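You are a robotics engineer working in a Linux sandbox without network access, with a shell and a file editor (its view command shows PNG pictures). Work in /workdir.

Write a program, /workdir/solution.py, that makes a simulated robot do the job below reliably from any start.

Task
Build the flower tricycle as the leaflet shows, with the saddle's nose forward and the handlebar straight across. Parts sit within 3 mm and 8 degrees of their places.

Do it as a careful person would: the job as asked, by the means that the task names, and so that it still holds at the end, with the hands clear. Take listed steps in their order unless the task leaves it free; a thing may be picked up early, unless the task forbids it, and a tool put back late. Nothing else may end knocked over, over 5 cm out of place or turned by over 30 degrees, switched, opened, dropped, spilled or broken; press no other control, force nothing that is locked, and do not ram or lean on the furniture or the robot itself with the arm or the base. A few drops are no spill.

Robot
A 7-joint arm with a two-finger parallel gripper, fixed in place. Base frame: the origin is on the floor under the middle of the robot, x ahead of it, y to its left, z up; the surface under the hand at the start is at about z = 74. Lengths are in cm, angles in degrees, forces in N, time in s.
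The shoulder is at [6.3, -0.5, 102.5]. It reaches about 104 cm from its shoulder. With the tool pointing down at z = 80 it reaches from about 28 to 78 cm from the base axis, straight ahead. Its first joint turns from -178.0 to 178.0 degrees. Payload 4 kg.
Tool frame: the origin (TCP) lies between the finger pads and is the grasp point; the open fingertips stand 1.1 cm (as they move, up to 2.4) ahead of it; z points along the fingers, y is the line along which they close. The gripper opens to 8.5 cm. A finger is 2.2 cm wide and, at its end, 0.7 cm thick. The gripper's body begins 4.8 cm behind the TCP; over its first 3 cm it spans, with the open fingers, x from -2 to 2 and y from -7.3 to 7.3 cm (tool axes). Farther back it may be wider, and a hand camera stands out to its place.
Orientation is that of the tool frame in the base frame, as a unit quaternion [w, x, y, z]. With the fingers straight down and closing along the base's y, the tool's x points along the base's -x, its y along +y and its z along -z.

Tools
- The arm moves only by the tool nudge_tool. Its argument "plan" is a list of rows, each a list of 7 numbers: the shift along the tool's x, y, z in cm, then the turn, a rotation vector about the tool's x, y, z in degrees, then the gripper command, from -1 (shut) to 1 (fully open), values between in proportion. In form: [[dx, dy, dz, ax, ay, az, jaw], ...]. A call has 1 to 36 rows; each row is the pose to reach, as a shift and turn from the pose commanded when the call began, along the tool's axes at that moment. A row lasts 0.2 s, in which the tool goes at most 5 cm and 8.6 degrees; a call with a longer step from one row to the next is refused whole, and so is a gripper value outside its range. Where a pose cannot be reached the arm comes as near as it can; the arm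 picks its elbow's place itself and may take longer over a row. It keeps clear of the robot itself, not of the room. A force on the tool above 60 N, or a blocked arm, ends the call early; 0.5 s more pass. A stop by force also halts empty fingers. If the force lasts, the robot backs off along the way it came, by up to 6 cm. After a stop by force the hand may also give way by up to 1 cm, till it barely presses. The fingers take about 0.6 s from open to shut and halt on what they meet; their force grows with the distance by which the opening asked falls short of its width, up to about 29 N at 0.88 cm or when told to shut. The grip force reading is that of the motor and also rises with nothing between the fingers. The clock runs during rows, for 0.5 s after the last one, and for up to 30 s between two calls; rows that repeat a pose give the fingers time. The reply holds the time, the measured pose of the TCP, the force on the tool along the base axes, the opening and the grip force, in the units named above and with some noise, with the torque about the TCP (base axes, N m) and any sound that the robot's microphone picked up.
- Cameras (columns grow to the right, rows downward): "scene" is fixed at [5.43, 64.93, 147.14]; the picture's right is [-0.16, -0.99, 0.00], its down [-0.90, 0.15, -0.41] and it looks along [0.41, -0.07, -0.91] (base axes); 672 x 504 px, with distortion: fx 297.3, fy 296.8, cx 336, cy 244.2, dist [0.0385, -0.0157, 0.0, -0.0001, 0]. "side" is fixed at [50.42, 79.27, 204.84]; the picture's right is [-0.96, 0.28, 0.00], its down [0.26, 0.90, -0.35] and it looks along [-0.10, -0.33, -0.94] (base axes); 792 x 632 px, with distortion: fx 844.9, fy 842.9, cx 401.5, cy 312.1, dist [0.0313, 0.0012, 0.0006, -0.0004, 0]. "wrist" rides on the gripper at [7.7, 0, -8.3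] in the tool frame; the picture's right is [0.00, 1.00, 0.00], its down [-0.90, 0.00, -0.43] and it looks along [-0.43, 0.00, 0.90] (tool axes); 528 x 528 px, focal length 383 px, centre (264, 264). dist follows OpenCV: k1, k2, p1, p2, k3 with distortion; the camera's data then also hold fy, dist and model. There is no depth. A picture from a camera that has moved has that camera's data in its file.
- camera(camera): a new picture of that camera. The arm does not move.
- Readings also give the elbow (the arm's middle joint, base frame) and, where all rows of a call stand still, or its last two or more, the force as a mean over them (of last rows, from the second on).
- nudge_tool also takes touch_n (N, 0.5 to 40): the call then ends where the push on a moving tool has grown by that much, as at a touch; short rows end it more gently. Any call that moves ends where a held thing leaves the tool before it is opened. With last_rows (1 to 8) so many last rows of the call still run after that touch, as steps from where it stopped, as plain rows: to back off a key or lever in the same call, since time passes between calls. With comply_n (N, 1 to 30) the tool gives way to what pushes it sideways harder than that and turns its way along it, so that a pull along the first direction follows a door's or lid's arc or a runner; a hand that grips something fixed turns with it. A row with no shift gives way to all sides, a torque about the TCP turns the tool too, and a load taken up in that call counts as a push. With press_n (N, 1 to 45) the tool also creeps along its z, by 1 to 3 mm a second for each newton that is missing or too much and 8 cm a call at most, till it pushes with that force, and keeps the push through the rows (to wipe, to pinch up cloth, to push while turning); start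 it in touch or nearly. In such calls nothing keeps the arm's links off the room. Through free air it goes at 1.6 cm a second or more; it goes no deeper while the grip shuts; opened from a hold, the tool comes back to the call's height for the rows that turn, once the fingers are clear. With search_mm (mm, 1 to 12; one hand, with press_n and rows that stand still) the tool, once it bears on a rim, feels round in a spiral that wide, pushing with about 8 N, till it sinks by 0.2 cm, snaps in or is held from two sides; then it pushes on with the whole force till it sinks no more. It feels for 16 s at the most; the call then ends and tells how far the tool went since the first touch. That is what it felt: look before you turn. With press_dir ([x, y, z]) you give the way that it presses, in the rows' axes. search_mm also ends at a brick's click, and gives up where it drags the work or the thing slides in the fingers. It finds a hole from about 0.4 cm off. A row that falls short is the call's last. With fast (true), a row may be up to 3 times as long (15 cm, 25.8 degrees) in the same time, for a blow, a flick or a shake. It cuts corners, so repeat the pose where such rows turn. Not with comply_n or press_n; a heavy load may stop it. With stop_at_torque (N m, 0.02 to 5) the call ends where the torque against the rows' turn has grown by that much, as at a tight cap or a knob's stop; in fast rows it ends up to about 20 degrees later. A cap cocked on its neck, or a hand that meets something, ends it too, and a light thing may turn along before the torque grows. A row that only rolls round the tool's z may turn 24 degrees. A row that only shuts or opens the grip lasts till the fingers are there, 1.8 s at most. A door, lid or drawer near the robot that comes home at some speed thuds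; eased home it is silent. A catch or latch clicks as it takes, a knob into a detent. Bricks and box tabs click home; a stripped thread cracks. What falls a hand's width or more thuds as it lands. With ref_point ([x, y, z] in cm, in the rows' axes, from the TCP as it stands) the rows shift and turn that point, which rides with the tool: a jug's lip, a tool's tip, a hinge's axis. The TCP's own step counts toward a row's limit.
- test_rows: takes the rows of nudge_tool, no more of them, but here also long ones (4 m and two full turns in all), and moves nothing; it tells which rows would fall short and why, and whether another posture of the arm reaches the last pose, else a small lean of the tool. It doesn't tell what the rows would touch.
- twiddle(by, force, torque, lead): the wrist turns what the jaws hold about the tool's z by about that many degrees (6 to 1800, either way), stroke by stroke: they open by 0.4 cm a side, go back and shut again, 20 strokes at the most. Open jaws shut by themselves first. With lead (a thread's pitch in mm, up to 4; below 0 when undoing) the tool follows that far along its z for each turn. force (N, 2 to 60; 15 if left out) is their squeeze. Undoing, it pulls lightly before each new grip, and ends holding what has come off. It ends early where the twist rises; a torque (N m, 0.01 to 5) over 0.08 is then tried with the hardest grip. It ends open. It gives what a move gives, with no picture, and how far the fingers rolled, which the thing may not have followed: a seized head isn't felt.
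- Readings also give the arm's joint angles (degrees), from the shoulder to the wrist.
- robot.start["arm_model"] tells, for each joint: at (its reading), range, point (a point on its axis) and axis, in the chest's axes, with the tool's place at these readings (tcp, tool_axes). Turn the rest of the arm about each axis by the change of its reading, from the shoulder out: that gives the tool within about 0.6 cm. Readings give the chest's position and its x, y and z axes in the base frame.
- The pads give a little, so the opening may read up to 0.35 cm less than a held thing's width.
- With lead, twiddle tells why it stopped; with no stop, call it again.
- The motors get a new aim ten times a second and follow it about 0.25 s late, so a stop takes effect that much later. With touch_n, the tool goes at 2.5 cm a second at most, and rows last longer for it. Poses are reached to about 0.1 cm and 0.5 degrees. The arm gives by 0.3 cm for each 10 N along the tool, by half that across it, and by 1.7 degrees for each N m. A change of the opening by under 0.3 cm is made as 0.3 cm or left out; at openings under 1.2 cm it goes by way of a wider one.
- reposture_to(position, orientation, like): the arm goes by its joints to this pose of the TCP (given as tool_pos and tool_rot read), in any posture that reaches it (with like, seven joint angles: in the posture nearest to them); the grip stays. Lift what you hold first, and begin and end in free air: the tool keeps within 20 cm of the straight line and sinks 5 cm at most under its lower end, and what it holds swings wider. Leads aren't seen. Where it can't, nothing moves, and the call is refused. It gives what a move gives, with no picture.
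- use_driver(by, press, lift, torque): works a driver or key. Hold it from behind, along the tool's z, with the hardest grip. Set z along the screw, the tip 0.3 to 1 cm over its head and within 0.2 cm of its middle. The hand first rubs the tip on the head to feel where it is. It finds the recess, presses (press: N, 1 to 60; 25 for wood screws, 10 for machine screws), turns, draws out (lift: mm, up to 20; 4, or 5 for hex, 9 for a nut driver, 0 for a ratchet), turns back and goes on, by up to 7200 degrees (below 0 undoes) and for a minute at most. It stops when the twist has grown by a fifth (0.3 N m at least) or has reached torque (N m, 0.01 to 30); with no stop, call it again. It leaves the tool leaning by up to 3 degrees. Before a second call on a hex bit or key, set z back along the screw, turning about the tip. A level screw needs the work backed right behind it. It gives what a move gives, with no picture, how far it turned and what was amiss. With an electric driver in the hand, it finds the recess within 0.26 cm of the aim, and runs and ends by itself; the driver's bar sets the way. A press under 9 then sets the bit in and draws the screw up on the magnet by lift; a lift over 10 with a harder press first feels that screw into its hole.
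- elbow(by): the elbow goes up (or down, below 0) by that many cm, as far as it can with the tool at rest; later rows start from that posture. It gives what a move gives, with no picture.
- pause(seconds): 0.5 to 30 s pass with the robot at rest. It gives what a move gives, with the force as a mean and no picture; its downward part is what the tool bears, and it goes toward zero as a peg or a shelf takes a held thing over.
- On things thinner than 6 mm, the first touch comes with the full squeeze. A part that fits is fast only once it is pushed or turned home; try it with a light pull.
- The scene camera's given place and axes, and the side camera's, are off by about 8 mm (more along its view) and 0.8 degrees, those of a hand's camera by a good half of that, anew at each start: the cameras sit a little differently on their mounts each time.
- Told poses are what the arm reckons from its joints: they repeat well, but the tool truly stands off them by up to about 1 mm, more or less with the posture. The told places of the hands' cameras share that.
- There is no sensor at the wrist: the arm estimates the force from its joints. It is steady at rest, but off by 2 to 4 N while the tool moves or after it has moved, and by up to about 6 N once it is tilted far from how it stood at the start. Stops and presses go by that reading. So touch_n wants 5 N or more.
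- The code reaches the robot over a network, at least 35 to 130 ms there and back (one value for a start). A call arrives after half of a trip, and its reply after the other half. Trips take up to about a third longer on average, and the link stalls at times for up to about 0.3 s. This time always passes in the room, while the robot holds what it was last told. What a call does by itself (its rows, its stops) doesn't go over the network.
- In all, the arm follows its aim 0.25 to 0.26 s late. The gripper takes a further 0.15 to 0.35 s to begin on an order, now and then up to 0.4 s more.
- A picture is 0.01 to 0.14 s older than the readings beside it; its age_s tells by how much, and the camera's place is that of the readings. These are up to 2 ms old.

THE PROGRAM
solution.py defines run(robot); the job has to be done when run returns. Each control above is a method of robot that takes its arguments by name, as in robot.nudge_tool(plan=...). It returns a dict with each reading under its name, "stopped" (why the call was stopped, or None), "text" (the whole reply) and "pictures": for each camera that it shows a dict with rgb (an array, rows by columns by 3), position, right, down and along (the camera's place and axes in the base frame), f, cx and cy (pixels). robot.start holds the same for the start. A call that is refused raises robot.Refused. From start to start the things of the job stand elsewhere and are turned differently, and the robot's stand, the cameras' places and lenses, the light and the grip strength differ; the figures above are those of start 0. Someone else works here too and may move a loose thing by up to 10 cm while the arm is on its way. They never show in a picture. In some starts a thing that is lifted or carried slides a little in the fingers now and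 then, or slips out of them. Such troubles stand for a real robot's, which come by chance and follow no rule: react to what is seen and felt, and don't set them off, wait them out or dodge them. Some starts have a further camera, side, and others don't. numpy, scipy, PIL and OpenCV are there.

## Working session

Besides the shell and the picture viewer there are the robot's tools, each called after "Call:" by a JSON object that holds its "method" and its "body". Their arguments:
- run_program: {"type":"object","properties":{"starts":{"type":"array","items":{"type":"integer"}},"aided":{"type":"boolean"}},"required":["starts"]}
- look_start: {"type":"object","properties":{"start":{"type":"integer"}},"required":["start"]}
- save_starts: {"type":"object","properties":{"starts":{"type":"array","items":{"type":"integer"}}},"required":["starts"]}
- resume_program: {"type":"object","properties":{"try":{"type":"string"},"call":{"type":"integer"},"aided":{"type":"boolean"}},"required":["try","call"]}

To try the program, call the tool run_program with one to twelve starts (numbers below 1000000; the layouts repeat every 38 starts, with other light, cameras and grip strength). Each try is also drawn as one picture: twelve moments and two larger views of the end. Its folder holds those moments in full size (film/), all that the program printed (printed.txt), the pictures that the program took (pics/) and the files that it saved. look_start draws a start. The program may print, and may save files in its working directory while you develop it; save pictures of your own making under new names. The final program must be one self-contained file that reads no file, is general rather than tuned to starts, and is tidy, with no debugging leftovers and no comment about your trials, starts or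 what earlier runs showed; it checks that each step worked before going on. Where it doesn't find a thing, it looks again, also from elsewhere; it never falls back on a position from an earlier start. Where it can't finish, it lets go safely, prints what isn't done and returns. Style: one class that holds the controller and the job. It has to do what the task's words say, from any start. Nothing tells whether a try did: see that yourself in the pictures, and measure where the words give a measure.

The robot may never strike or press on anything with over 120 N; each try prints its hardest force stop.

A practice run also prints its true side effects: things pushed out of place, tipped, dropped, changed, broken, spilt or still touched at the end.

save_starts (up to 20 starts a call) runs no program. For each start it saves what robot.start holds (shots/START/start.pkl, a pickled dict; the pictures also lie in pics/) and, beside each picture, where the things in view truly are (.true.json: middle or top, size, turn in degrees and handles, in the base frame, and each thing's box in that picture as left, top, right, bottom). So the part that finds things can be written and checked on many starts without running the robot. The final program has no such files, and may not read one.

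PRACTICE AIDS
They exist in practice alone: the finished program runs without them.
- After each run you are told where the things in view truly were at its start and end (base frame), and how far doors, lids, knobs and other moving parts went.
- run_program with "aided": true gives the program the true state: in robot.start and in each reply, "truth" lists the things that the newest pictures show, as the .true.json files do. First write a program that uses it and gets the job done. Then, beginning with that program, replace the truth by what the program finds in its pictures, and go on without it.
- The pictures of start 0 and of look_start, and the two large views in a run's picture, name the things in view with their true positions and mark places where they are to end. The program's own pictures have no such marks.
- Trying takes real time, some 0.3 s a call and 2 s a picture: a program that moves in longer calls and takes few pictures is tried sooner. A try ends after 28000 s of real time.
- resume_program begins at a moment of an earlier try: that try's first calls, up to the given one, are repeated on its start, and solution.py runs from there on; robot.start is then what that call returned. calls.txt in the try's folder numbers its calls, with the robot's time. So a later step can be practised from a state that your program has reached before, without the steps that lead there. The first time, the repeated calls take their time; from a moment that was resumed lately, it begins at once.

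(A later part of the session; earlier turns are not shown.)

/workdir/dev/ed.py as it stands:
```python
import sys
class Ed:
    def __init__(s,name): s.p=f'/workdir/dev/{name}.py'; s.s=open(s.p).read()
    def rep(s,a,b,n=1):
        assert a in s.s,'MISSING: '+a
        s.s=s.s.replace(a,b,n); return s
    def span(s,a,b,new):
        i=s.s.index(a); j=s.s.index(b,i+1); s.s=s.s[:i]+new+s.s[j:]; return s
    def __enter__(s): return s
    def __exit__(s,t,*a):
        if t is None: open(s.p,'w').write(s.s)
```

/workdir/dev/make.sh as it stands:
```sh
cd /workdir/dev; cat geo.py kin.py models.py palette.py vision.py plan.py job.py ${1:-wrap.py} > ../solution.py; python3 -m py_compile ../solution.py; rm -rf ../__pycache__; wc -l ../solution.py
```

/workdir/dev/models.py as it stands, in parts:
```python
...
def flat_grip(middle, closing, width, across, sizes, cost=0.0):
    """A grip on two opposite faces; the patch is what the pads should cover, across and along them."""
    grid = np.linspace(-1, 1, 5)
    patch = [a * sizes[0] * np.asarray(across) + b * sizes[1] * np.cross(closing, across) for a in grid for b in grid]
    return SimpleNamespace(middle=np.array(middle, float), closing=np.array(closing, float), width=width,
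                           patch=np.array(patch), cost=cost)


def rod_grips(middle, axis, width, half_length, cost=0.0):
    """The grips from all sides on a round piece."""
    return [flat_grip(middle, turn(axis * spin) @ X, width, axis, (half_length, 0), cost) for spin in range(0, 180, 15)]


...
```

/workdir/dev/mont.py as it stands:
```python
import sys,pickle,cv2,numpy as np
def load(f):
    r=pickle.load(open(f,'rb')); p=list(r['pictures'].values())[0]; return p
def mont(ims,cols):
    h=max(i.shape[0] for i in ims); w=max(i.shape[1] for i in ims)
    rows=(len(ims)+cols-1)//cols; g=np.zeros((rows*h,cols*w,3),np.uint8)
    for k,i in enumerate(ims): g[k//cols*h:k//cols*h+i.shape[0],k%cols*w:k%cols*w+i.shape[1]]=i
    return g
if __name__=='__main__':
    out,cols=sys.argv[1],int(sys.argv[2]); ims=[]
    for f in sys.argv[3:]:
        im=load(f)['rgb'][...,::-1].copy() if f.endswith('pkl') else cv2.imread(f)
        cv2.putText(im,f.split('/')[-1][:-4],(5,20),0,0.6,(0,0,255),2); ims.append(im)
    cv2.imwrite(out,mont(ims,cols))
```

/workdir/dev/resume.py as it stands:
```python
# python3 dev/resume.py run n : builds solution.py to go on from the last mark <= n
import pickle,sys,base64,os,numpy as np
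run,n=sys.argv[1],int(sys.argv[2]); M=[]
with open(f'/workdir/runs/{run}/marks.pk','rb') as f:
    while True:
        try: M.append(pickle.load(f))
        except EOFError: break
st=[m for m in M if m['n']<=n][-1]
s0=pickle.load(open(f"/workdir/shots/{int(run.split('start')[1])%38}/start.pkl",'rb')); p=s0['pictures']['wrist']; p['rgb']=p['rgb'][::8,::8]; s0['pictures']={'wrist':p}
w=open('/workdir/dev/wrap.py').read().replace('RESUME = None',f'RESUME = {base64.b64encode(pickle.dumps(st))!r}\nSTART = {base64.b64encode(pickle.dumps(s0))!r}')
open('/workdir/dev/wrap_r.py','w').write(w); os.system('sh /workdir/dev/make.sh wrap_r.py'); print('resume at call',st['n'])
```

```bash
cd /workdir; sh dev/S 015_start11 | head -60; grep SURVEY runs/015_start11/log.txt; cat dev/lab.py dev/t6.py
```

```text
19 PLAN left rear wheel to left rear wheel cost 3.0 w 1.46 8 38 cpu 17
37 nud 8 {'touch_n': 8} [48.72,14.47,81.11] e[0.03,-0.0,0.04] F[-0.8,-2.6,0.2] w 1.39 27.6 
39 nud 12 {'touch_n': 8} [45.74,14.13,81.11] e[0.04,-0.02,-0.01] F[2.2,-1.7,0.0] w 1.39 27.4 
43 MOUNTED left rear wheel 1 True [-0.01,0.01,0.0,0.52] err [0.11,0.01,0.05] tilt 90/90
43 PLAN right rear wheel to right rear wheel cost 4.0 w 1.46 0 30 cpu 30
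62 nud 8 {'touch_n': 8} [31.93,12.89,81.2] e[-0.03,0.03,-0.05] F[-1.4,-3.1,-0.4] w 1.39 28.0 
64 nud 12 {'touch_n': 8} [34.89,13.25,81.23] e[-0.06,0.05,-0.01] F[-3.1,-3.3,1.3] w 1.39 28.3 
68 MOUNTED right rear wheel 1 True [-0.01,0.02,0.0,0.32] err [0.07,0.05,0.06] tilt 90/90
68 PLAN left linchpin to head tube cost 6.2 w 1.58 -8 82 cpu 1
87 nud 10 {'touch_n': 8} [42.44,-3.71,89.1] e[0.06,-0.01,0.17] F[2.9,1.8,6.8] w 1.6 29.5 
91 MOUNTED head tube 1 True [-0.0,-0.02,-0.07,1.39] err [0.0,-0.08,0.01] tilt 1/4
91 PLAN left linchpin to left linchpin cost 0.9 w 1.58 0 -1 cpu 5
96 MOUNTED head tube 1 True [-0.06,-0.02,-0.15,2.93] err [-0.0,-0.02,-0.08] tilt 3/4
98 MOUNTED head tube 2 True [-0.07,0.01,-0.06,2.99] err [0.02,0.01,0.01] tilt 3/4
111 nud 9 {'touch_n': 8} [48.88,10.9,83.85] e[-0.01,0.06,0.2] F[-2.1,0.1,6.0] w 1.6 30.9 
115 MOUNTED left linchpin 1 True [-0.08,0.02,-0.07,3.8] err [0.03,0.04,-0.09] tilt 4/6
115 PLAN right linchpin to head tube cost 6.8 w 1.58 -7 82 cpu 1
134 nud 10 {'touch_n': 8} [42.38,-3.76,89.04] e[0.01,-0.03,0.18] F[2.1,3.6,7.8] w 1.6 27.9 
138 MOUNTED head tube 1 True [-0.0,0.03,-0.09,0.94] err [-0.05,0.02,-0.12] tilt 1/0
138 PLAN right linchpin to right linchpin cost 1.8 w 1.58 8 8 cpu 7
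143 MOUNTED head tube 1 True [0.0,0.02,-0.07,0.85] err [-0.06,0.02,-0.1] tilt 1/0
145 MOUNTED head tube 2 True [0.03,0.03,-0.01,1.0] err [-0.04,-0.01,-0.04] tilt 1/0
158 nud 9 {'touch_n': 8} [32.95,9.03,83.91] e[0.0,-0.02,0.16] F[0.4,-1.4,4.2] w 1.56 27.6 
162 MOUNTED right linchpin 1 True [0.09,-0.02,0.03,3.82] err [0.02,-0.0,0.07] tilt 4/6
162 PLAN front wheel to front wheel cost 1.8 w 1.46 0 0 cpu 2
181 nud 11 {'touch_n': 8} [42.79,-7.43,84.91] e[-0.0,-0.02,0.26] F[-1.5,-0.6,0.8] w 1.39 27.0 stopped in row 11: TOUCH
185 MOUNTED front wheel 1 True [0.03,0.02,0.14,0.5] err [0.02,0.06,0.15] tilt 90/90
185 PLAN front axle to front axle cost 3.1 w 1.99 0 15 cpu 2
204 nud 9 {'touch_n': 8} [35.26,-8.94,82.04] e[0.01,-0.01,-0.02] F[-2.2,0.2,-0.1] w 2.01 30.2 
206 nud 13 {'touch_n': 8} [38.7,-8.5,81.96] e[0.01,0.01,-0.07] F[-0.4,0.8,-1.8] w 2.01 30.4 
210 MOUNTED front axle 1 True [-0.03,0.03,-0.01,0.84] err [0.2,-0.08,0.13] tilt 90/90
210 PRINT flower holder: there is no way to bring a holder
210 PRINT flower holder: there is no way to bring a holder
210 PRINT flower holder: there is no way to bring a holder
210 PRINT flower holder: there is no way to bring a holder
210 PRINT flower holder: there is no way to bring a holder
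210 PRINT flower holder: there is no way to bring a holder
210 PRINT flower holder: there is no way to bring a holder
210 PRINT flower holder: there is no way to bring a holder
210 PRINT flower holder: there is no way to bring a holder
210 PRINT flower holder: there is no way to bring a holder
210 PRINT flower holder: there is no way to bring a holder
210 PRINT flower holder: there is no way to bring a holder
211 PRINT Not done: flower holder, left rose, right rose, saddle, handlebar
211 END cpu 244
19 49 SURVEY table 74.00 [-0.06,0.24,-0.27] leaflet:[78.3  4.3 87.2]0 frame:[41.8  1.2 80.5]0 block:[ 50.  -30.6  75.2]0 holder:[ 33.3 -39.2  75.7]0 handlebar:[ 54.  -37.5  77.5]0 wheel:[38.9 28.8 79.1]90 wheel:[32.4 28.7 79.1]90 wheel:[45.4 29.2 79.1]90 rack:[38.9 29.  75. ]0 axle:[ 31.9 -20.3  76.1]90 rest:[ 31.3 -20.6  75.1]0 rose:[ 66.7 -22.2  76.2]0 rose:[ 34.1 -31.3  76.2]0 pin:[62.7 -0.2 74.8]90 pin:[ 44.5 -45.   74.8]90 saddle:[21.2 16.6 74.8]72
import pickle,sys,glob,os,time
for _f in ['geo','kin','models','palette','vision','plan','job']:
    if os.path.exists(f'/workdir/dev/{_f}.py'): exec(compile(open(f'/workdir/dev/{_f}.py').read(),_f+'.py','exec'))
sys.path.insert(0,'/workdir/dev')
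from mont import mont
from scipy.optimize import least_squares
np.set_printoptions(precision=3,suppress=True,linewidth=160)
KIT=make_kit()
SETS=[0,1,10,12,13,14,16,18,19,25,28]
NAMES={'tricycle frame':'frame','coiled paper wheel':'wheel','red linchpin':'pin','orange paper rose':'rose','black saddle':'saddle','gold handlebar':'handlebar','blue-headed axle':'axle','woven flower holder':'holder','axle rest':'rest','wheel stand':'rack','leaflet':'leaflet','pin block':'block'}
def true_pose(t):
    k=NAMES[t['name']]; c=np.array(t['centre']); y=t['yaw']; b=KIT[k]
    if k in('frame','rack','block','holder','leaflet'): return k,pose([c[0],c[1],74],Z*y)
    if k=='rest': return k,pose([c[0],c[1],74],Z*(y-90))
    R=turn(Z*y)@turn(X*t['tilt'])
    if k=='saddle' and t['tilt']: return k,None
    if k=='rose' and t['tilt'] not in (0,180): return k,None
    return k,pose(c-R@b.middle,R)
def start_of(s): return pickle.load(open(f'/workdir/shots/{s}/start.pkl','rb'))
def told_mount(s):
    st=start_of(s); return pose([7.7,0,-8.3],(inverse(tool_of(st))@camera_pose(st['pictures']['wrist']))[:3,:3])
def load(f): return pickle.load(open(f,'rb'))
def draw(v,items,scale=2,crop=None,step=2.5,name=None,others=()):
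    im=v.rgb[...,::-1]; x0=y0=0
    if crop is not None:
        c=pixels_of(v,apply(items[0][1],items[0][0].middle)); x0,y0=[int(np.clip(k-crop/2,0,528-crop)) for k in c]; im=im[y0:y0+crop,x0:x0+crop]
    im=cv2.resize(np.ascontiguousarray(im),None,fx=scale,fy=scale,interpolation=cv2.INTER_CUBIC)
    for body,T in items:
        e,o,P,_=outline_of(body,apply(inverse(T),v.camera[:3,3]),step/v.focal); P=apply(T,P)
        P=P[(P-v.camera[:3,3])@v.camera[:3,2]>1]
        if len(P): P=P[unblocked(v,P,others,0.06)]
        for u in (pixels_of(v,P)-[x0,y0]+0.5)*scale-0.5:
            if abs(u).max()<4000: cv2.circle(im,(int(u[0]*16),int(u[1]*16)),10,(255,0,255),-1,cv2.LINE_AA,4)
    if name: cv2.putText(im,name,(5,20),0,0.6,(0,0,255),2)
    return im
def load_set(s,D=np.eye(4),pat='*'):
    fs=sorted(glob.glob(f'/workdir/data/v{s}/{pat}.pkl')); rs=[load(f) for f in fs]
    al=[load(f) for f in sorted(glob.glob(f'/workdir/data/v{s}/s*.pkl'))]
    tone=np.median(np.concatenate([table_tones(r['pictures']['wrist']['rgb']) for r in al]),0); M=told_mount(s); out=[]
    dl=np.mean([r['pictures']['wrist']['position']-apply(tool_of(r['last']),[7.7,0,-8.3]) for r in al],0)
    for f,r in zip(fs,rs):
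        v=view_of(r['pictures']['wrist'],tone); v.told=shifted(v.camera,-dl); v.tool=v.told@inverse(M); v.camera=v.told@D; v.opening=r['last']['width']
        v.blockers=[(finger_shape(v.opening),v.tool)]; v.free=cover(v,v.blockers); v.name=f'{s}:'+f.split('/')[-1][:-4]; v.truth=[true_pose(t) for t in r['truth']]; v.raw=r['truth']; v.tone=tone; out.append(v)
    return out
def states(run):
    out=[]
    with open(f'/workdir/runs/{run}/states.pk','rb') as f:
        while True:
            try: out.append(pickle.load(f))
            except EOFError: return out
_B={}
def restore(st,run):
    s=int(run.split('start')[1])%38
    if s not in _B: _B[s]=TricycleBuilder(SimpleNamespace(start=start_of(s)))
    b=_B[s]
    for k,v in st.items():
        if k not in('n','things','held','slots','truth','picture','png'): setattr(b,k,v)
    b.things=[SimpleNamespace(body=b.kit[t['kind']],**t) for t in st['things']]
    b.held=None if st['held'] is None else b.things[st['held']]
    for sl,i in zip(b.slots,st['slots']): sl.part=None if i is None else b.things[i]
    return b
def shot(st): return {**st['picture'],'rgb':cv2.imdecode(st['png'],1)},st['width']
def at(run,n,back=1):
    S=[s for s in states(run) if s['n']<=n][-back:]; V=[restore(s,run).view_from(*shot(s)) for s in S]; return restore(S[-1],run),V,S[-1]['truth']
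def scene(b,v,**k):
    return draw(v,[(t.body,v.tool@t.grip if t is b.held else t.pose) for t in b.things if not t.lost],**k)
def scene(b,v,**k):
    w=SimpleNamespace(**{**vars(v),'blockers':v.blockers[:1]})
    return draw(w,[(t.body,v.tool@t.grip if t is b.held else t.pose) for t in b.things if not t.lost],**k)
exec(open('/workdir/dev/lab.py').read())
import json
def true_things(b,s):
    tr=[]
    for f in glob.glob(f'/workdir/shots/{s}/pics/*.true.json'):
        j=json.load(open(f)); j=j if isinstance(j,list) else j.get('things',j)
        for t in j:
            if not any(t['name']==u['name'] and np.linalg.norm(np.subtract(t['centre'],u['centre']))<0.3 for u in tr): tr.append(t)
    b.things=[]
    for t in tr:
        k,T=true_pose(t); body=b.kit[k]
        if T is None:
            r=min(body.rests,key=lambda r:abs(angle(r.up,Z)-t['tilt'])+(0 if k!='saddle' else 10*abs(apply(r.pose,body.middle)[2]+74-t['centre'][2])))
            T=pose(Z*74,Z*(t['yaw']))@r.pose; T=shifted(T,(t['centre']-apply(T,body.middle))*[1,1,0])
        b.things.append(SimpleNamespace(kind=k,body=body,pose=T,lost=False))
    L=b.all_of('leaflet'); f=b.all_of('frame')[0].pose
    a=0 if s in (11,12,13,15,18) else 45
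    b.table_outline=np.float32([(heading(a)*u+heading(a+90)*v)[:2] for u,v in [(27,-55),(95,-55),(95,55),(27,55)]])
if __name__=='__main__':
  for s in map(int,sys.argv[1:] or range(38)):
    b=TricycleBuilder(SimpleNamespace(start=start_of(s))); true_things(b,s); o=[]; t0=time.time(); fr=b.all_of('frame')[0]
    tg=b.nearer_places(fr)
    if tg: plan=b.plan(fr,tg,40); o.append('PULL%.1f/%.1f'%(gap(plan.goal,fr.pose)[0],plan.cost)); fr.pose=plan.goal
    for slot in b.steps:
        txt=slot.kind[:2]+':'
        for _ in range(4):
            try: plan=b.choose(slot)
            except Stuck as e: txt+='NONE'; break
            p=plan.part; P=plan.lying@plan.grasp; a=angle(P[:3,2],-Z)*(1 if P[2,0]>=-0.01 else -1); G=plan.goal@plan.grasp; c=angle(G[:3,2],-Z)*(1 if G[2,0]>=-0.01 else -1)
            txt+=f"{plan.cost:.0f}"+(f"({a:.0f},{c:.0f})" if max(abs(a),abs(c))>25 else ''); p.pose=plan.goal; b.parking.part=None
            if plan.target.slot: plan.target.slot.part=p
            if plan.target.slot is slot: break
            txt+='P' if plan.target.slot else 'A'
        o.append(txt)
    print(s,'%.0fs'%(time.time()-t0),*o,flush=True)
```

View /workdir/runs/015_start11/film.png

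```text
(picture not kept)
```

```bash
cd /workdir; grep -A22 "PLAN flower" runs/013_start18/log.txt | grep " w " | tail -3; grep -A22 "PLAN left rose" runs/013_start18/log.txt | grep " w " | tail -3; cat dev/kin.py | sed -n 1,118p
```

```text
262 544  rep 0  [34.46,4.83,99.54]  F[1.5,-1.5,-0.6] w 3.82 31.0 [ -2   4  -4 113  -7  67 -55]
264 546  nud 5  [34.59,4.8,91.78] e[0.03,-0.03,0.01] F[0.8,-1.0,-0.2] w 3.82 30.7 
266 548  nud 4  [34.52,4.88,86.76] e[-0.04,0.04,-0.01] F[1.8,-0.1,0.2] w 3.82 30.7 
284 584  rep 0  [33.43,6.36,99.52]  F[1.4,0.3,-1.6] w 3.28 21.0 [  3   2  -4 115  -6  66 120]
286 586  nud 3  [33.1,6.76,95.88] e[-0.06,0.03,0.0] F[1.7,-0.7,0.3] w 3.28 20.5 
288 587  nud 4  [33.31,6.78,90.94] e[0.03,0.01,0.03] F[0.7,-0.3,-1.4] w 3.28 20.4 


# ---------------------------------------------------------------- the arm

MAST, MAST_HEAD = np.array([-7.0, 17.0]), np.array([-5.0, 17.0, 150.0])  # the pole on the robot's own stand


def mast_room(shoulder, elbows, wrist):
    """How much room the arm's links have beside the mast and its head, for each elbow."""
    shares = np.linspace(0, 1, 6)[:, None, None]
    links = np.concatenate([shoulder + shares * (elbows - shoulder), wrist + shares * (elbows - wrist)])
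    return np.minimum(np.linalg.norm(links[..., :2] - MAST, axis=-1) - 10, np.linalg.norm(links - MAST_HEAD, axis=-1) - 15).min(0)


def euler_zyz(M):
    """Both sets of angles (a, b, c) with M = Rz(a) Ry(b) Rz(c)."""
    one = np.degrees(np.stack([np.arctan2(M[..., 1, 2], M[..., 0, 2]), np.arccos(np.clip(M[..., 2, 2], -1, 1)),
                               np.arctan2(M[..., 2, 1], -M[..., 2, 0])], -1))
    return one, (one * [1, -1, 1] + [360, 180, 360]) % 360 - 180


def arm_of(start):
    """Shoulder, link lengths and joint ranges, from the model that the robot gives."""
    model = start['arm_model']
    points = np.array(model['point']) @ np.array(start['chest axes']) + start['chest position']
    tcp = np.array(model['tcp']) @ np.array(start['chest axes']) + start['chest position']
    shoulder = np.array([*points[0, :2], points[1, 2]])
    return SimpleNamespace(shoulder=shoulder, upper=np.linalg.norm(points[3] - points[1]),
                           fore=np.linalg.norm(points[5] - points[3]), hand=np.linalg.norm(tcp - points[5]),
                           limits=np.array(model['range']))


def postures(arm, T, swivels):
    """Joint angles [swivel, wrist branch, joint], elbows and wrist for a tool pose; None out of reach."""
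    wrist = T[:3, 3] - arm.hand * T[:3, 2]
    reach = np.linalg.norm(wrist - arm.shoulder)
    if not 20 < reach < arm.upper + arm.fore - 0.3:
        return None
    line = (wrist - arm.shoulder) / reach
    along = (arm.upper ** 2 - arm.fore ** 2 + reach ** 2) / (2 * reach)
    up = unit(Z - line * line[2])
    swing = np.radians(swivels)[:, None]
    out = up * np.cos(swing) + np.cross(line, up) * np.sin(swing)
    elbows = arm.shoulder + along * line + math.sqrt(arm.upper ** 2 - along ** 2) * out
    upper, fore = (elbows - arm.shoulder) / arm.upper, (wrist - elbows) / arm.fore
    hinge = unit(np.cross(upper, fore))
    first, second = euler_zyz(np.stack([np.cross(hinge, upper), hinge, upper], -1))
    shoulder = np.where(np.abs(first[:, 2:]) < 110, first, second) * [1, 1, -1]
    bend = np.degrees(np.arccos((upper * fore).sum(1, keepdims=True)))
    rest = np.stack([np.cross(hinge, fore), hinge, fore], 1) @ T[:3, :3] * [-1, -1, 1]
    joints = np.stack([np.hstack([shoulder, bend, w * [-1, 1, -1]]) for w in euler_zyz(rest)], 1)
    return joints, elbows, wrist


def best_posture(arm, path):
    """The easiest posture in which the arm can follow the poses: (cost, joint angles at each pose), or None."""
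    swivels = np.arange(-60.0, 61, 10)
    found = [postures(arm, T, swivels) for T in path]
    if any(f is None for f in found):
        return None
    q = np.array([f[0] for f in found])
    room = np.minimum(q - arm.limits[:, 0], arm.limits[:, 1] - q).min(0)
    cost = (np.abs(swivels)[:, None] / 30) ** 2 + (np.maximum(0, 1 - room / [25, 20, 25, 20, 35, 15, 25]) ** 2).sum(-1) * 5
    cost += np.maximum(0, 1 - np.abs(q[..., 5]).min(0) / 25) ** 2 * 4 + (np.abs(q[..., 4]).max(0) / 120) ** 2
    cost += np.maximum(0, 1 - q[..., 3].min(0) / 35) ** 2 * 6
    if len(path) > 1:
        leap = np.abs(np.diff(q, axis=0))[..., 3:].max((0, 3))
        cost += np.where(leap > 70, np.inf, (leap / 50) ** 2)
    beside = np.min([mast_room(arm.shoulder, f[1], f[2]) for f in found], 0)
    cost += np.where(beside < 0, np.inf, np.maximum(0, 1 - beside / 4) ** 2 * 3)[:, None]
    cost[room.min(-1) < 4] = np.inf
    cost[np.array([f[1][:, 2] for f in found]).min(0) < arm.shoulder[2] + 3] = np.inf
    k = np.unravel_index(cost.argmin(), cost.shape)
    return (cost[k], q[:, k[0], k[1]]) if np.isfinite(cost[k]) else None


def tool_at(arm, joints):
    """The tool's pose and the elbow's place for these joint angles."""
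    q = np.asarray(joints, float)
    upper = turn(Z * q[0]) @ turn(Y * q[1]) @ turn(-Z * q[2])
    fore = upper @ turn(Y * q[3])
    hand = fore @ turn(-Z * q[4]) @ turn(Y * q[5]) @ turn(-Z * q[6])
    elbow = arm.shoulder + arm.upper * upper[:, 2]
    return pose(elbow + arm.fore * fore[:, 2] + arm.hand * hand[:, 2], hand * [-1, -1, 1]), elbow


def tool_of(reading):
    w, x, y, z = reading['tool_rot']
    return pose(reading['tool_pos'], Rotation.from_quat([x, y, z, w]).as_matrix())


def fingertip(opening):
    """How far the fingertips stand ahead of the TCP; the fingers swing on links."""
    return math.sqrt(5.75 ** 2 - (opening / 2 - 0.55) ** 2) - 3.3


FINGER_BOXES = 10


@functools.lru_cache(256)
def hand_boxes(narrow, wide):
    """Boxes [low, high] in the tool frame that hold the hand while it opens from narrow to wide; fingers first."""
    tip, root = fingertip(narrow), fingertip(wide)
    inner, outer = narrow / 2, wide / 2
    finger = [[(-1.1, inner, root - 3.75), (1.1, outer + 0.7, tip)],
              [(-0.9, inner + 0.7, root - 3.75), (0.9, outer + 1.35, tip - 0.6)],
              [(-1.5, inner, root - 4.4), (1.5, outer + 1.8, tip - 3.7)],
              [(-2.0, max(inner - 1.5, 0), root - 5.8), (2.0, outer + 3.3, tip - 4.3)],
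              [(-2.0, max(inner - 3.0, 0), -9.6), (2.0, min(outer + 6.2, 7.4), tip - 5.7)]]
    mirrored = [[(a[0], -b[1], a[2]), (b[0], -a[1], b[2])] for a, b in finger]
    body = [[(-2, -3, -8), (2, 3, -4.7)], [(-4.2, -4.2, -26), (4.2, 4.2, -7.8)], [(-7, -7, -36), (7, 7, -26)],
            [(-6, -2.2, -12), (-3, 2.2, -7.8)], [(3, -1.8, -12.5), (10, 1.8, -7.5)], [(3, -4.9, -17), (8.8, 4.9, -13.8)]]
    return np.array(finger + mirrored + body)


def corners_of(boxes):
    picks = np.array([[(k >> axis) & 1 for axis in range(3)] for k in range(8)])
    return np.where(picks, boxes[:, 1:], boxes[:, :1]).reshape(-1, 3)
```

```bash
cd /workdir; cat dev/geo.py; cat dev/t5.py; ls data data/v0
```

```text
import contextlib
import functools
import itertools
import math
from types import SimpleNamespace

import cv2
import numpy as np
from scipy.optimize import least_squares
from scipy.spatial import ConvexHull, cKDTree
from scipy.spatial.transform import Rotation

X, Y, Z = np.eye(3)


# ---------------------------------------------------------------- poses (4 x 4, cm and degrees)

def unit(v):
    v = np.asarray(v, float)
    return v / np.maximum(np.linalg.norm(v, axis=-1, keepdims=True), 1e-12)


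def turn(vector):
    """The rotation matrix of a rotation vector."""
    return cv2.Rodrigues(np.radians(np.asarray(vector, float)))[0]


def turn_of(matrix):
    """The rotation vector of a rotation matrix."""
    return np.degrees(Rotation.from_matrix(matrix[:3, :3]).as_rotvec())


def pose(position=(0, 0, 0), rotation=None):
    out = np.eye(4)
    out[:3, 3] = position
    if rotation is not None:
        out[:3, :3] = rotation if np.ndim(rotation) == 2 else turn(rotation)
    return out


def inverse(T):
    return pose(-T[:3, :3].T @ T[:3, 3], T[:3, :3].T)


def apply(T, points):
    return np.asarray(points, float) @ T[:3, :3].T + T[:3, 3]


def shifted(T, by):
    return pose(T[:3, 3] + by, T[:3, :3])


def axes_from(z, x_hint):
    z = unit(z)
    x = unit(np.asarray(x_hint, float) - z * np.dot(z, x_hint))
    return np.column_stack([x, np.cross(z, x), z])


def heading(degrees):
    return np.array([math.cos(math.radians(degrees)), math.sin(math.radians(degrees)), 0.0])


def bearing(v):
    return math.degrees(math.atan2(v[1], v[0]))


def angle(a, b):
    return math.degrees(math.acos(np.clip(np.dot(unit(a), unit(b)), -1, 1)))


def gap(A, B):
    """The distance and the angle between two poses."""
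    cosine = (np.trace(A[:3, :3].T @ B[:3, :3]) - 1) / 2
    return np.linalg.norm(A[:3, 3] - B[:3, 3]), math.degrees(math.acos(np.clip(cosine, -1, 1)))


def between(A, B, share):
    return pose(A[:3, 3] + share * (B[:3, 3] - A[:3, 3]), A[:3, :3] @ turn(share * turn_of(inverse(A) @ B)))


# ---------------------------------------------------------------- shapes made of convex pieces

def loft(rings, colour, drawn=True):
    """A convex piece through a stack of rings: its faces, and its edges with the faces beside them."""
    rings = np.asarray(rings, float)
    after = np.roll(rings, -1, 1)
    count = rings.shape[1]
    side = unit(np.cross(after[1:] - rings[:-1], rings[1:] - after[:-1]))
    caps = [unit(np.cross(rings[k], after[k]).sum(0)) for k in (0, -1)]
    normals = np.concatenate([np.tile(caps[0], (1, count, 1)), side, np.tile(caps[1], (1, count, 1))])
    anchors = np.concatenate([rings[:1], rings])
    normals *= np.sign(((anchors - rings.mean((0, 1))) * normals).sum(-1))[..., None]
    edges = np.concatenate([
        np.stack([rings, after, normals[:-1], normals[1:]], 2).reshape(-1, 4, 3),
        np.stack([rings[:-1], rings[1:], np.roll(normals[1:-1], 1, 1), normals[1:-1]], 2).reshape(-1, 4, 3)])
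    planes = np.concatenate([normals, (normals * anchors).sum(-1, keepdims=True)], -1)
    planes = np.vstack([planes[0, :1], planes[1:-1].reshape(-1, 4), planes[-1, :1]])
    hubs = [np.tile(rings[k].mean(0), (1, count, 1)) for k in (0, -1)]
    closed = np.concatenate([hubs[0], rings, hubs[1]])
    onward = np.roll(closed, -1, 1)
    quads = np.stack([closed[:-1], onward[:-1], closed[1:], onward[1:], normals], 2).reshape(-1, 5, 3)
    return SimpleNamespace(edges=edges if drawn else edges[:0], planes=planes, quads=quads, colour=colour,
                           crease=((edges[:, 2] * edges[:, 3]).sum(1) < 0.6)[:len(edges) * drawn])


def circle(count):
    angles = np.arange(count) * 2 * np.pi / count
    return np.column_stack([np.cos(angles), np.sin(angles), np.zeros(count)])


def lathe(profile, colour, at=(0, 0, 0), axis=Z, count=20, drawn=True):
    """A turned piece; the profile lists (place along the axis, radius)."""
    T = pose(at, axes_from(axis, X if abs(unit(axis)[0]) < 0.9 else Y))
    swell = 2 / (1 + math.cos(math.pi / count))
    return loft([apply(T, circle(count) * r * swell + h * Z) for h, r in profile], colour, drawn)


def rod(a, b, radius, colour, count=16):
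    along = np.subtract(b, a)
    return lathe([(0, radius), (np.linalg.norm(along), radius)], colour, a, along, count)


def slab(outline, low, high, colour, drawn=True):
    return loft([[(x, y, z) for x, y in outline] for z in (low, high)], colour, drawn)


def box(xs, ys, zs, colour, drawn=True):
    return slab([(xs[0], ys[0]), (xs[1], ys[0]), (xs[1], ys[1]), (xs[0], ys[1])], *zs, colour, drawn)


def rounded(half_x, half_y, radius, steps=6):
    """The outline of a rectangle with round corners."""
    return [np.array([sx * (half_x - radius), sy * (half_y - radius)]) + radius * heading(90 * (k + s / steps))[:2]
            for k, (sx, sy) in enumerate([(1, 1), (-1, 1), (-1, -1), (1, -1)]) for s in range(steps + 1)]


def hole(at, axis, radius, colour='hole', count=16):
    """The rim of a hole: edges that lie on a surface, with no body."""
    T = pose(at, axes_from(axis, X if abs(unit(axis)[0]) < 0.9 else Y))
    rim = apply(T, circle(count) * radius)
    normal = np.tile(T[:3, 2], (count, 1))
    return SimpleNamespace(edges=np.stack([rim, np.roll(rim, -1, 0), normal, normal], 1), planes=np.zeros((0, 4)),
                           quads=np.zeros((0, 5, 3)), colour=colour, crease=np.ones(count, bool))


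def shape(pieces):
    """Joins pieces to one rigid shape."""
    solids = [p for p in pieces if len(p.planes)]
    corners = np.vstack([p.quads[:, :4].reshape(-1, 3) for p in solids])
    middle = (corners.min(0) + corners.max(0)) / 2
    return SimpleNamespace(
        pieces=pieces, corners=np.unique(corners.round(3), axis=0), middle=middle,
        radius=np.linalg.norm(corners - middle, axis=1).max(),
        edges=np.concatenate([p.edges for p in pieces]), crease=np.concatenate([p.crease for p in pieces]),
        edge_colours=np.array([p.colour for p in pieces for _ in p.edges]),
        centres=np.vstack([np.tile(p.edges[:, :2].sum((0, 1)) / max(2 * len(p.edges), 1), (len(p.edges), 1)) for p in pieces]),
        planes=np.vstack([p.planes for p in solids]).astype(np.float32),
        firsts=np.cumsum([0] + [len(p.planes) for p in solids[:-1]]))


def hidden(body, points, eye, skin=0.03):
    """Which points the shape hides from the eye (all in the shape's frame)."""
    out = np.zeros(len(points), bool)
    rays = unit(points - eye)
    to_middle = body.middle - eye
    near = to_middle @ to_middle - (rays @ to_middle) ** 2 < body.radius ** 2
    if near.any():
        normals, offsets = body.planes[:, :3], body.planes[:, 3] - np.float32(skin)
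        slope = (points[near] - eye).astype(np.float32) @ normals.T
        slope[slope == 0] = 1e-9
        meet = (offsets - normals @ eye.astype(np.float32)) / slope
        enter = np.maximum.reduceat(np.where(slope < 0, meet, 0), body.firsts, axis=1)
        leave = np.minimum.reduceat(np.where(slope > 0, meet, 1), body.firsts, axis=1)
        out[near] = (np.maximum(enter, 0) < np.minimum(leave, 1)).any(1)
    return out


def outline_of(body, eye, step):
    """Evenly spaced points on the edges that the eye sees.

    Gives for each its edge, whether it lies on a piece's outline, its place, and the way across the edge."""
    a, b, left, right = body.edges.transpose(1, 0, 2)
    faces = (left * (eye - a)).sum(1) > 0, (right * (eye - a)).sum(1) > 0
    outer = faces[0] != faces[1]
    shown = np.flatnonzero(outer | (body.crease & faces[0]))
    lengths = np.linalg.norm(np.cross(unit(eye - a[shown]), unit(eye - b[shown])), axis=1) / step
    ends = np.cumsum(lengths)
    marks = np.arange(0.5, lengths.sum())
    which = np.minimum(np.searchsorted(ends, marks), len(ends) - 1)
    edge = shown[which]
    points = b[edge] + ((ends[which] - marks) / lengths[which])[:, None] * (a[edge] - b[edge])
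    across = unit(np.cross(b[edge] - a[edge], points - eye))
    across *= np.where((across * (points - body.centres[edge])).sum(1, keepdims=True) < 0, -1, 1)
    seen = ~hidden(body, points, eye)
    return edge[seen], outer[edge][seen], points[seen], across[seen]


def sample(image, pixels):
    pixels = np.asarray(pixels, np.float32)
    return cv2.remap(image, pixels[..., 0], pixels[..., 1], cv2.INTER_LINEAR, borderMode=cv2.BORDER_REPLICATE)


def inside(view, pixels, border=3):
    return ((pixels > border) & (pixels < np.array(view.rgb.shape[1::-1]) - 1 - border)).all(-1)
exec(open('/workdir/dev/lab.py').read())
DD=load('/workdir/data/DV.pkl')
def builder(s):
    b=TricycleBuilder(SimpleNamespace(start=start_of(s))); R=[load(f) for f in sorted(glob.glob(f'/workdir/data/v{s}/s*.pkl'))]
    shots=[(r['pictures']['wrist'],r['last']['width']) for r in R]; b.camera_offsets=[r['pictures']['wrist']['position']-apply(tool_of(r['last']),CAMERA_PLACE) for r in R]
    b.table_tone=np.median(np.concatenate([table_tones(p['rgb']) for p,_ in shots]),0); b.correction=DD[s]
    b.things=[SimpleNamespace(kind=k,body=b.kit[k],pose=None,lost=True) for k,c in STOCK.items() for _ in range(c)]
    V=[b.view_from(*x) for x in shots]; b.measure_table(V); return b,V,R
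if __name__=='__main__':
  for s in map(int,sys.argv[1:] or SETS):
    b,V,R=builder(s); t=time.time(); b.find_lost(V); o=[]
    tr=[x for r in R for x in r['truth']]
    for th in b.things:
        if th.lost: o.append(th.kind+':LOST'); continue
        c=apply(th.pose,th.body.middle); L=[x for x in tr if NAMES[x['name']]==th.kind]
        if not L: continue
        x=min(L,key=lambda x:np.linalg.norm(c-x['centre'])); e=np.linalg.norm(c-x['centre']); tl=angle(th.pose[:3,2],Z); T=true_pose(x)[1]
        ya=0 if T is None else gap(nearest_alike(th.body,th.pose,T),T)[1]
        if th.kind in('pin','block','rack'): ya=min(ya,180-ya)
        if e>0.35 or abs(tl-x['tilt'])>8 or ya>6: o.append(f"{th.kind}:{e:.1f}/{tl:.0f}({x['tilt']})/{ya:.0f}q{th.q:.2f}")
    o.append('minq %s %.2f'%min((t.kind,t.q) for t in b.things if not t.lost and t.q==min(u.q for u in b.things if not u.lost)))
    print(s,'%.1fs'%(time.time()-t),*o,flush=True)
    pickle.dump([(t.kind,t.pose,t.lost) for t in b.things],open(f'/workdir/data/v{s}/things.pk','wb'))
data:
DD.pkl
DD2.pkl
DV.pkl
DV2.pkl
colours.pkl
e1
e2
e8
e9
frame_x.pkl
v0
v1
v10
v12
v13
v14
v16
v18
v19
v25
v28

data/v0:
c0.pkl
c1.pkl
c2.pkl
s055.pkl
s082.pkl
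s109.pkl
s136.pkl
s163.pkl
s185.pkl
things.pk
```

```bash
cd /workdir/dev; python3 - <<'E'
from ed import Ed
with Ed('models') as e:
    e.rep("flat_grip(2.3 * Z, X, 3.86, Y, (0.8, 0.9)), flat_grip(1.1 * Z, X, 3.86, Y, (0.8, 0.9), 1)", "flat_grip(2.3 * Z, X, 4.0, Y, (0.8, 0.9)), flat_grip(1.1 * Z, X, 4.0, Y, (0.8, 0.9), 1)")
    e.rep("flat_grip(1.7 * Z, Y, 7.7, X", "flat_grip(1.7 * Z, Y, 7.85, X")
    e.rep("rod_grips(1.5 * Z, Z, 3.35, 0.55)", "rod_grips(1.5 * Z, Z, 3.4, 0.55)")
E
cd ..; sh dev/make.sh; export OMP_NUM_THREADS=1 OPENBLAS_NUM_THREADS=1; (python3 dev/t6.py $(seq 0 2 37) > /tmp/p0.txt 2>&1 &) ; timeout 560 python3 dev/t6.py $(seq 1 2 37) > /tmp/p1.txt 2>&1; sort -n /tmp/p0.txt /tmp/p1.txt
```

```text
1901 ../solution.py
0 58s wh:3 wh:3 pi:7(-8,82)P1 pi:7A6(-8,83)P1 wh:2 ax:3 ho:1 ro:1 ro:1 sa:7(-15,75)P1 ha:0
1 63s PULL4.4/0.9 wh:4 wh:3 pi:6(-8,83)P1 pi:7A6(-8,83)P1 wh:2 ax:2 ho:1 ro:1 ro:1 sa:8(-15,75)P1 ha:0
2 77s PULL4.4/0.9 wh:4 wh:3(8,38) pi:6(-8,82)P1 pi:7A7(-8,83)P1 wh:2 ax:2 ho:1 ro:1 ro:11(-38,58)A5(60,-25) sa:8(-15,75)P1 ha:0
3 43s wh:3 wh:3 pi:6(-8,82)P1 pi:6(-8,82)P1 wh:2 ax:3 ho:1 ro:1 ro:1 sa:8(-15,75)P1 ha:1
4 81s wh:3(8,38) wh:3(8,38) pi:8(-8,82)P2 pi:12A7(52,-38)P1 wh:2 ax:3 ho:1 ro:1 ro:1 sa:9A8(-38,52)P1 ha:0
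5 55s wh:4 wh:3(-8,-38) pi:6(-8,82)P1 pi:6(-8,82)P1 wh:2 ax:2 ho:1 ro:1 ro:1 sa:8(-15,75)P1 ha:0
6 80s wh:3 wh:3 pi:6(-8,82)P1 pi:7(-8,82)P1 wh:2 ax:2 ho:1 ro:1 ro:1 sa:8A7(-15,75)P1 ha:0
7 47s wh:3 wh:3 pi:6(-8,82)P1 pi:6(-8,82)P1 wh:2 ax:2 ho:1 ro:1 ro:1 sa:8(-15,75)P1 ha:0
8 58s wh:3(8,38) wh:3(-8,-38) pi:6(-8,82)P1 pi:7(-8,82)P1 wh:2 ax:2 ho:1 ro:1 ro:1 sa:8(-15,75)P1 ha:0
9 87s wh:3 wh:3 pi:6(-8,82)P1 pi:7A6(-8,83)P1 wh:2 ax:2 ho:1 ro:1 ro:10(60,-35)A5(-21,70) sa:7(-15,75)P1 ha:0
10 67s wh:3 wh:3 pi:8(-8,79)P1 pi:12A6(-8,83)P1 wh:2 ax:2 ho:3 ro:1 ro:1 sa:7(-15,75)P1 ha:0
11 66s wh:3(8,38) wh:3(-8,-38) pi:6(-8,82)P1 pi:7(-8,82)P2 wh:2 ax:3 ho:1 ro:1 ro:1 sa:9(-15,75)P1 ha:0
12 72s wh:3 wh:3 pi:6(-8,82)P1 pi:6(-8,82)P1 wh:2 ax:2 ho:1 ro:1 ro:1 sa:7(-15,75)P1 ha:0
13 112s wh:3(8,38) wh:4 pi:6(-8,82)P1 pi:9A6(-8,83)P2 wh:2 ax:2 ho:1 ro:1 ro:12(52,-42)A5(60,-25) sa:8(-23,68)P1 ha:0
15 74s wh:3 wh:4(0,30) pi:6(-8,82)P1 pi:16A6(-8,83)P1 wh:2 ax:3 ho:1 ro:1 ro:1 sa:8(-15,75)P1 ha:0
```

```bash
cd /workdir; export OMP_NUM_THREADS=1 OPENBLAS_NUM_THREADS=1; (python3 dev/t6.py $(seq 17 2 37) >> /tmp/p1.txt 2>&1 &) ; python3 dev/resume.py 015_start11 210
```

```text
1902 ../solution.py
resume at call 210
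```

Call:
{"method": "resume_program", "body": {"try": "015_start11", "call": 210, "aided": true}}

```text
start 11: the program ran to its end; ended at 746 s after 145 calls; force stops 0; side effects: none; picture: runs/016_start11/film.png
truly, at the start (base frame, cm): tricycle frame middle [41.8, 1.2, 80.5], turned -83.0 degrees; coiled paper wheel middle [32.4, 28.8, 79.1], turned -89.0 degrees; coiled paper wheel middle [38.9, 28.9, 79.1], turned -89.0 degrees; coiled paper wheel middle [45.4, 29.3, 79.1], turned -89.0 degrees; red linchpin middle [62.7, -0.1, 74.8], turned -103.0 degrees; orange paper rose middle [34.2, -31.4, 76.2], turned 177.0 degrees; red linchpin middle [44.5, -44.9, 74.8], turned -35.0 degrees; orange paper rose middle [66.6, -22.3, 76.2], turned 147.0 degrees; black saddle middle [60.6, -49.2, 75.2], turned -27.0 degrees; gold handlebar middle [54.0, -37.3, 77.5], turned -90.0 degrees; blue-headed axle middle [31.8, -20.2, 76.1], turned -60.0 degrees; woven flower holder middle [33.3, -39.0, 75.7], turned 36.0 degrees; wheel stand middle [38.9, 29.0, 75.0], turned -89.0 degrees; leaflet middle [78.0, 4.4, 87.3], turned -94.0 degrees
truly, at the end (base frame, cm): tricycle frame middle [41.7, 1.2, 80.5], turned -83.0 degrees; coiled paper wheel middle [42.8, -7.4, 79.9], turned -83.0 degrees; coiled paper wheel middle [35.3, 9.3, 80.1], turned -83.0 degrees; coiled paper wheel middle [46.1, 10.6, 80.1], turned 97.0 degrees; red linchpin middle [33.1, 8.9, 80.9], turned 21.0 degrees; orange paper rose middle [42.7, 10.2, 85.5], turned -78.0 degrees; red linchpin middle [48.2, 11.0, 80.9], turned -173.0 degrees; orange paper rose middle [38.8, 9.7, 85.5], turned -23.0 degrees; black saddle middle [60.6, -49.2, 75.2], turned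 -27.0 degrees; gold handlebar middle [54.0, -37.3, 77.5], turned -90.0 degrees; blue-headed axle middle [41.8, -7.6, 79.9], turned -83.0 degrees; woven flower holder middle [40.7, 9.9, 83.6], turned -83.0 degrees; wheel stand middle [38.9, 29.0, 75.0], turned -89.0 degrees; axle rest middle [31.4, -20.5, 75.1], turned -60.0 degrees; leaflet middle [78.0, 4.4, 87.3], turned -94.0 degrees
233 flower holder: the holder did not go in
246 flower holder: the holder did not go in
259 flower holder: the holder did not go in
282 left rose: the rose left the fingers
321 right rose: the arm found no way to a pose
351 saddle: there is no way to bring a saddle
351 saddle: there is no way to bring a saddle
351 saddle: there is no way to bring a saddle
351 saddle: there is no way to bring a saddle
351 saddle: there is no way to bring a saddle
351 saddle: there is no way to bring a saddle
351 saddle: there is no way to bring a saddle
351 saddle: there is no way to bring a saddle
351 saddle: there is no way to bring a saddle
351 saddle: there is no way to bring a saddle
351 saddle: there is no way to bring a saddle
351 saddle: there is no way to bring a saddle
352 Not done: saddle, handlebar
```

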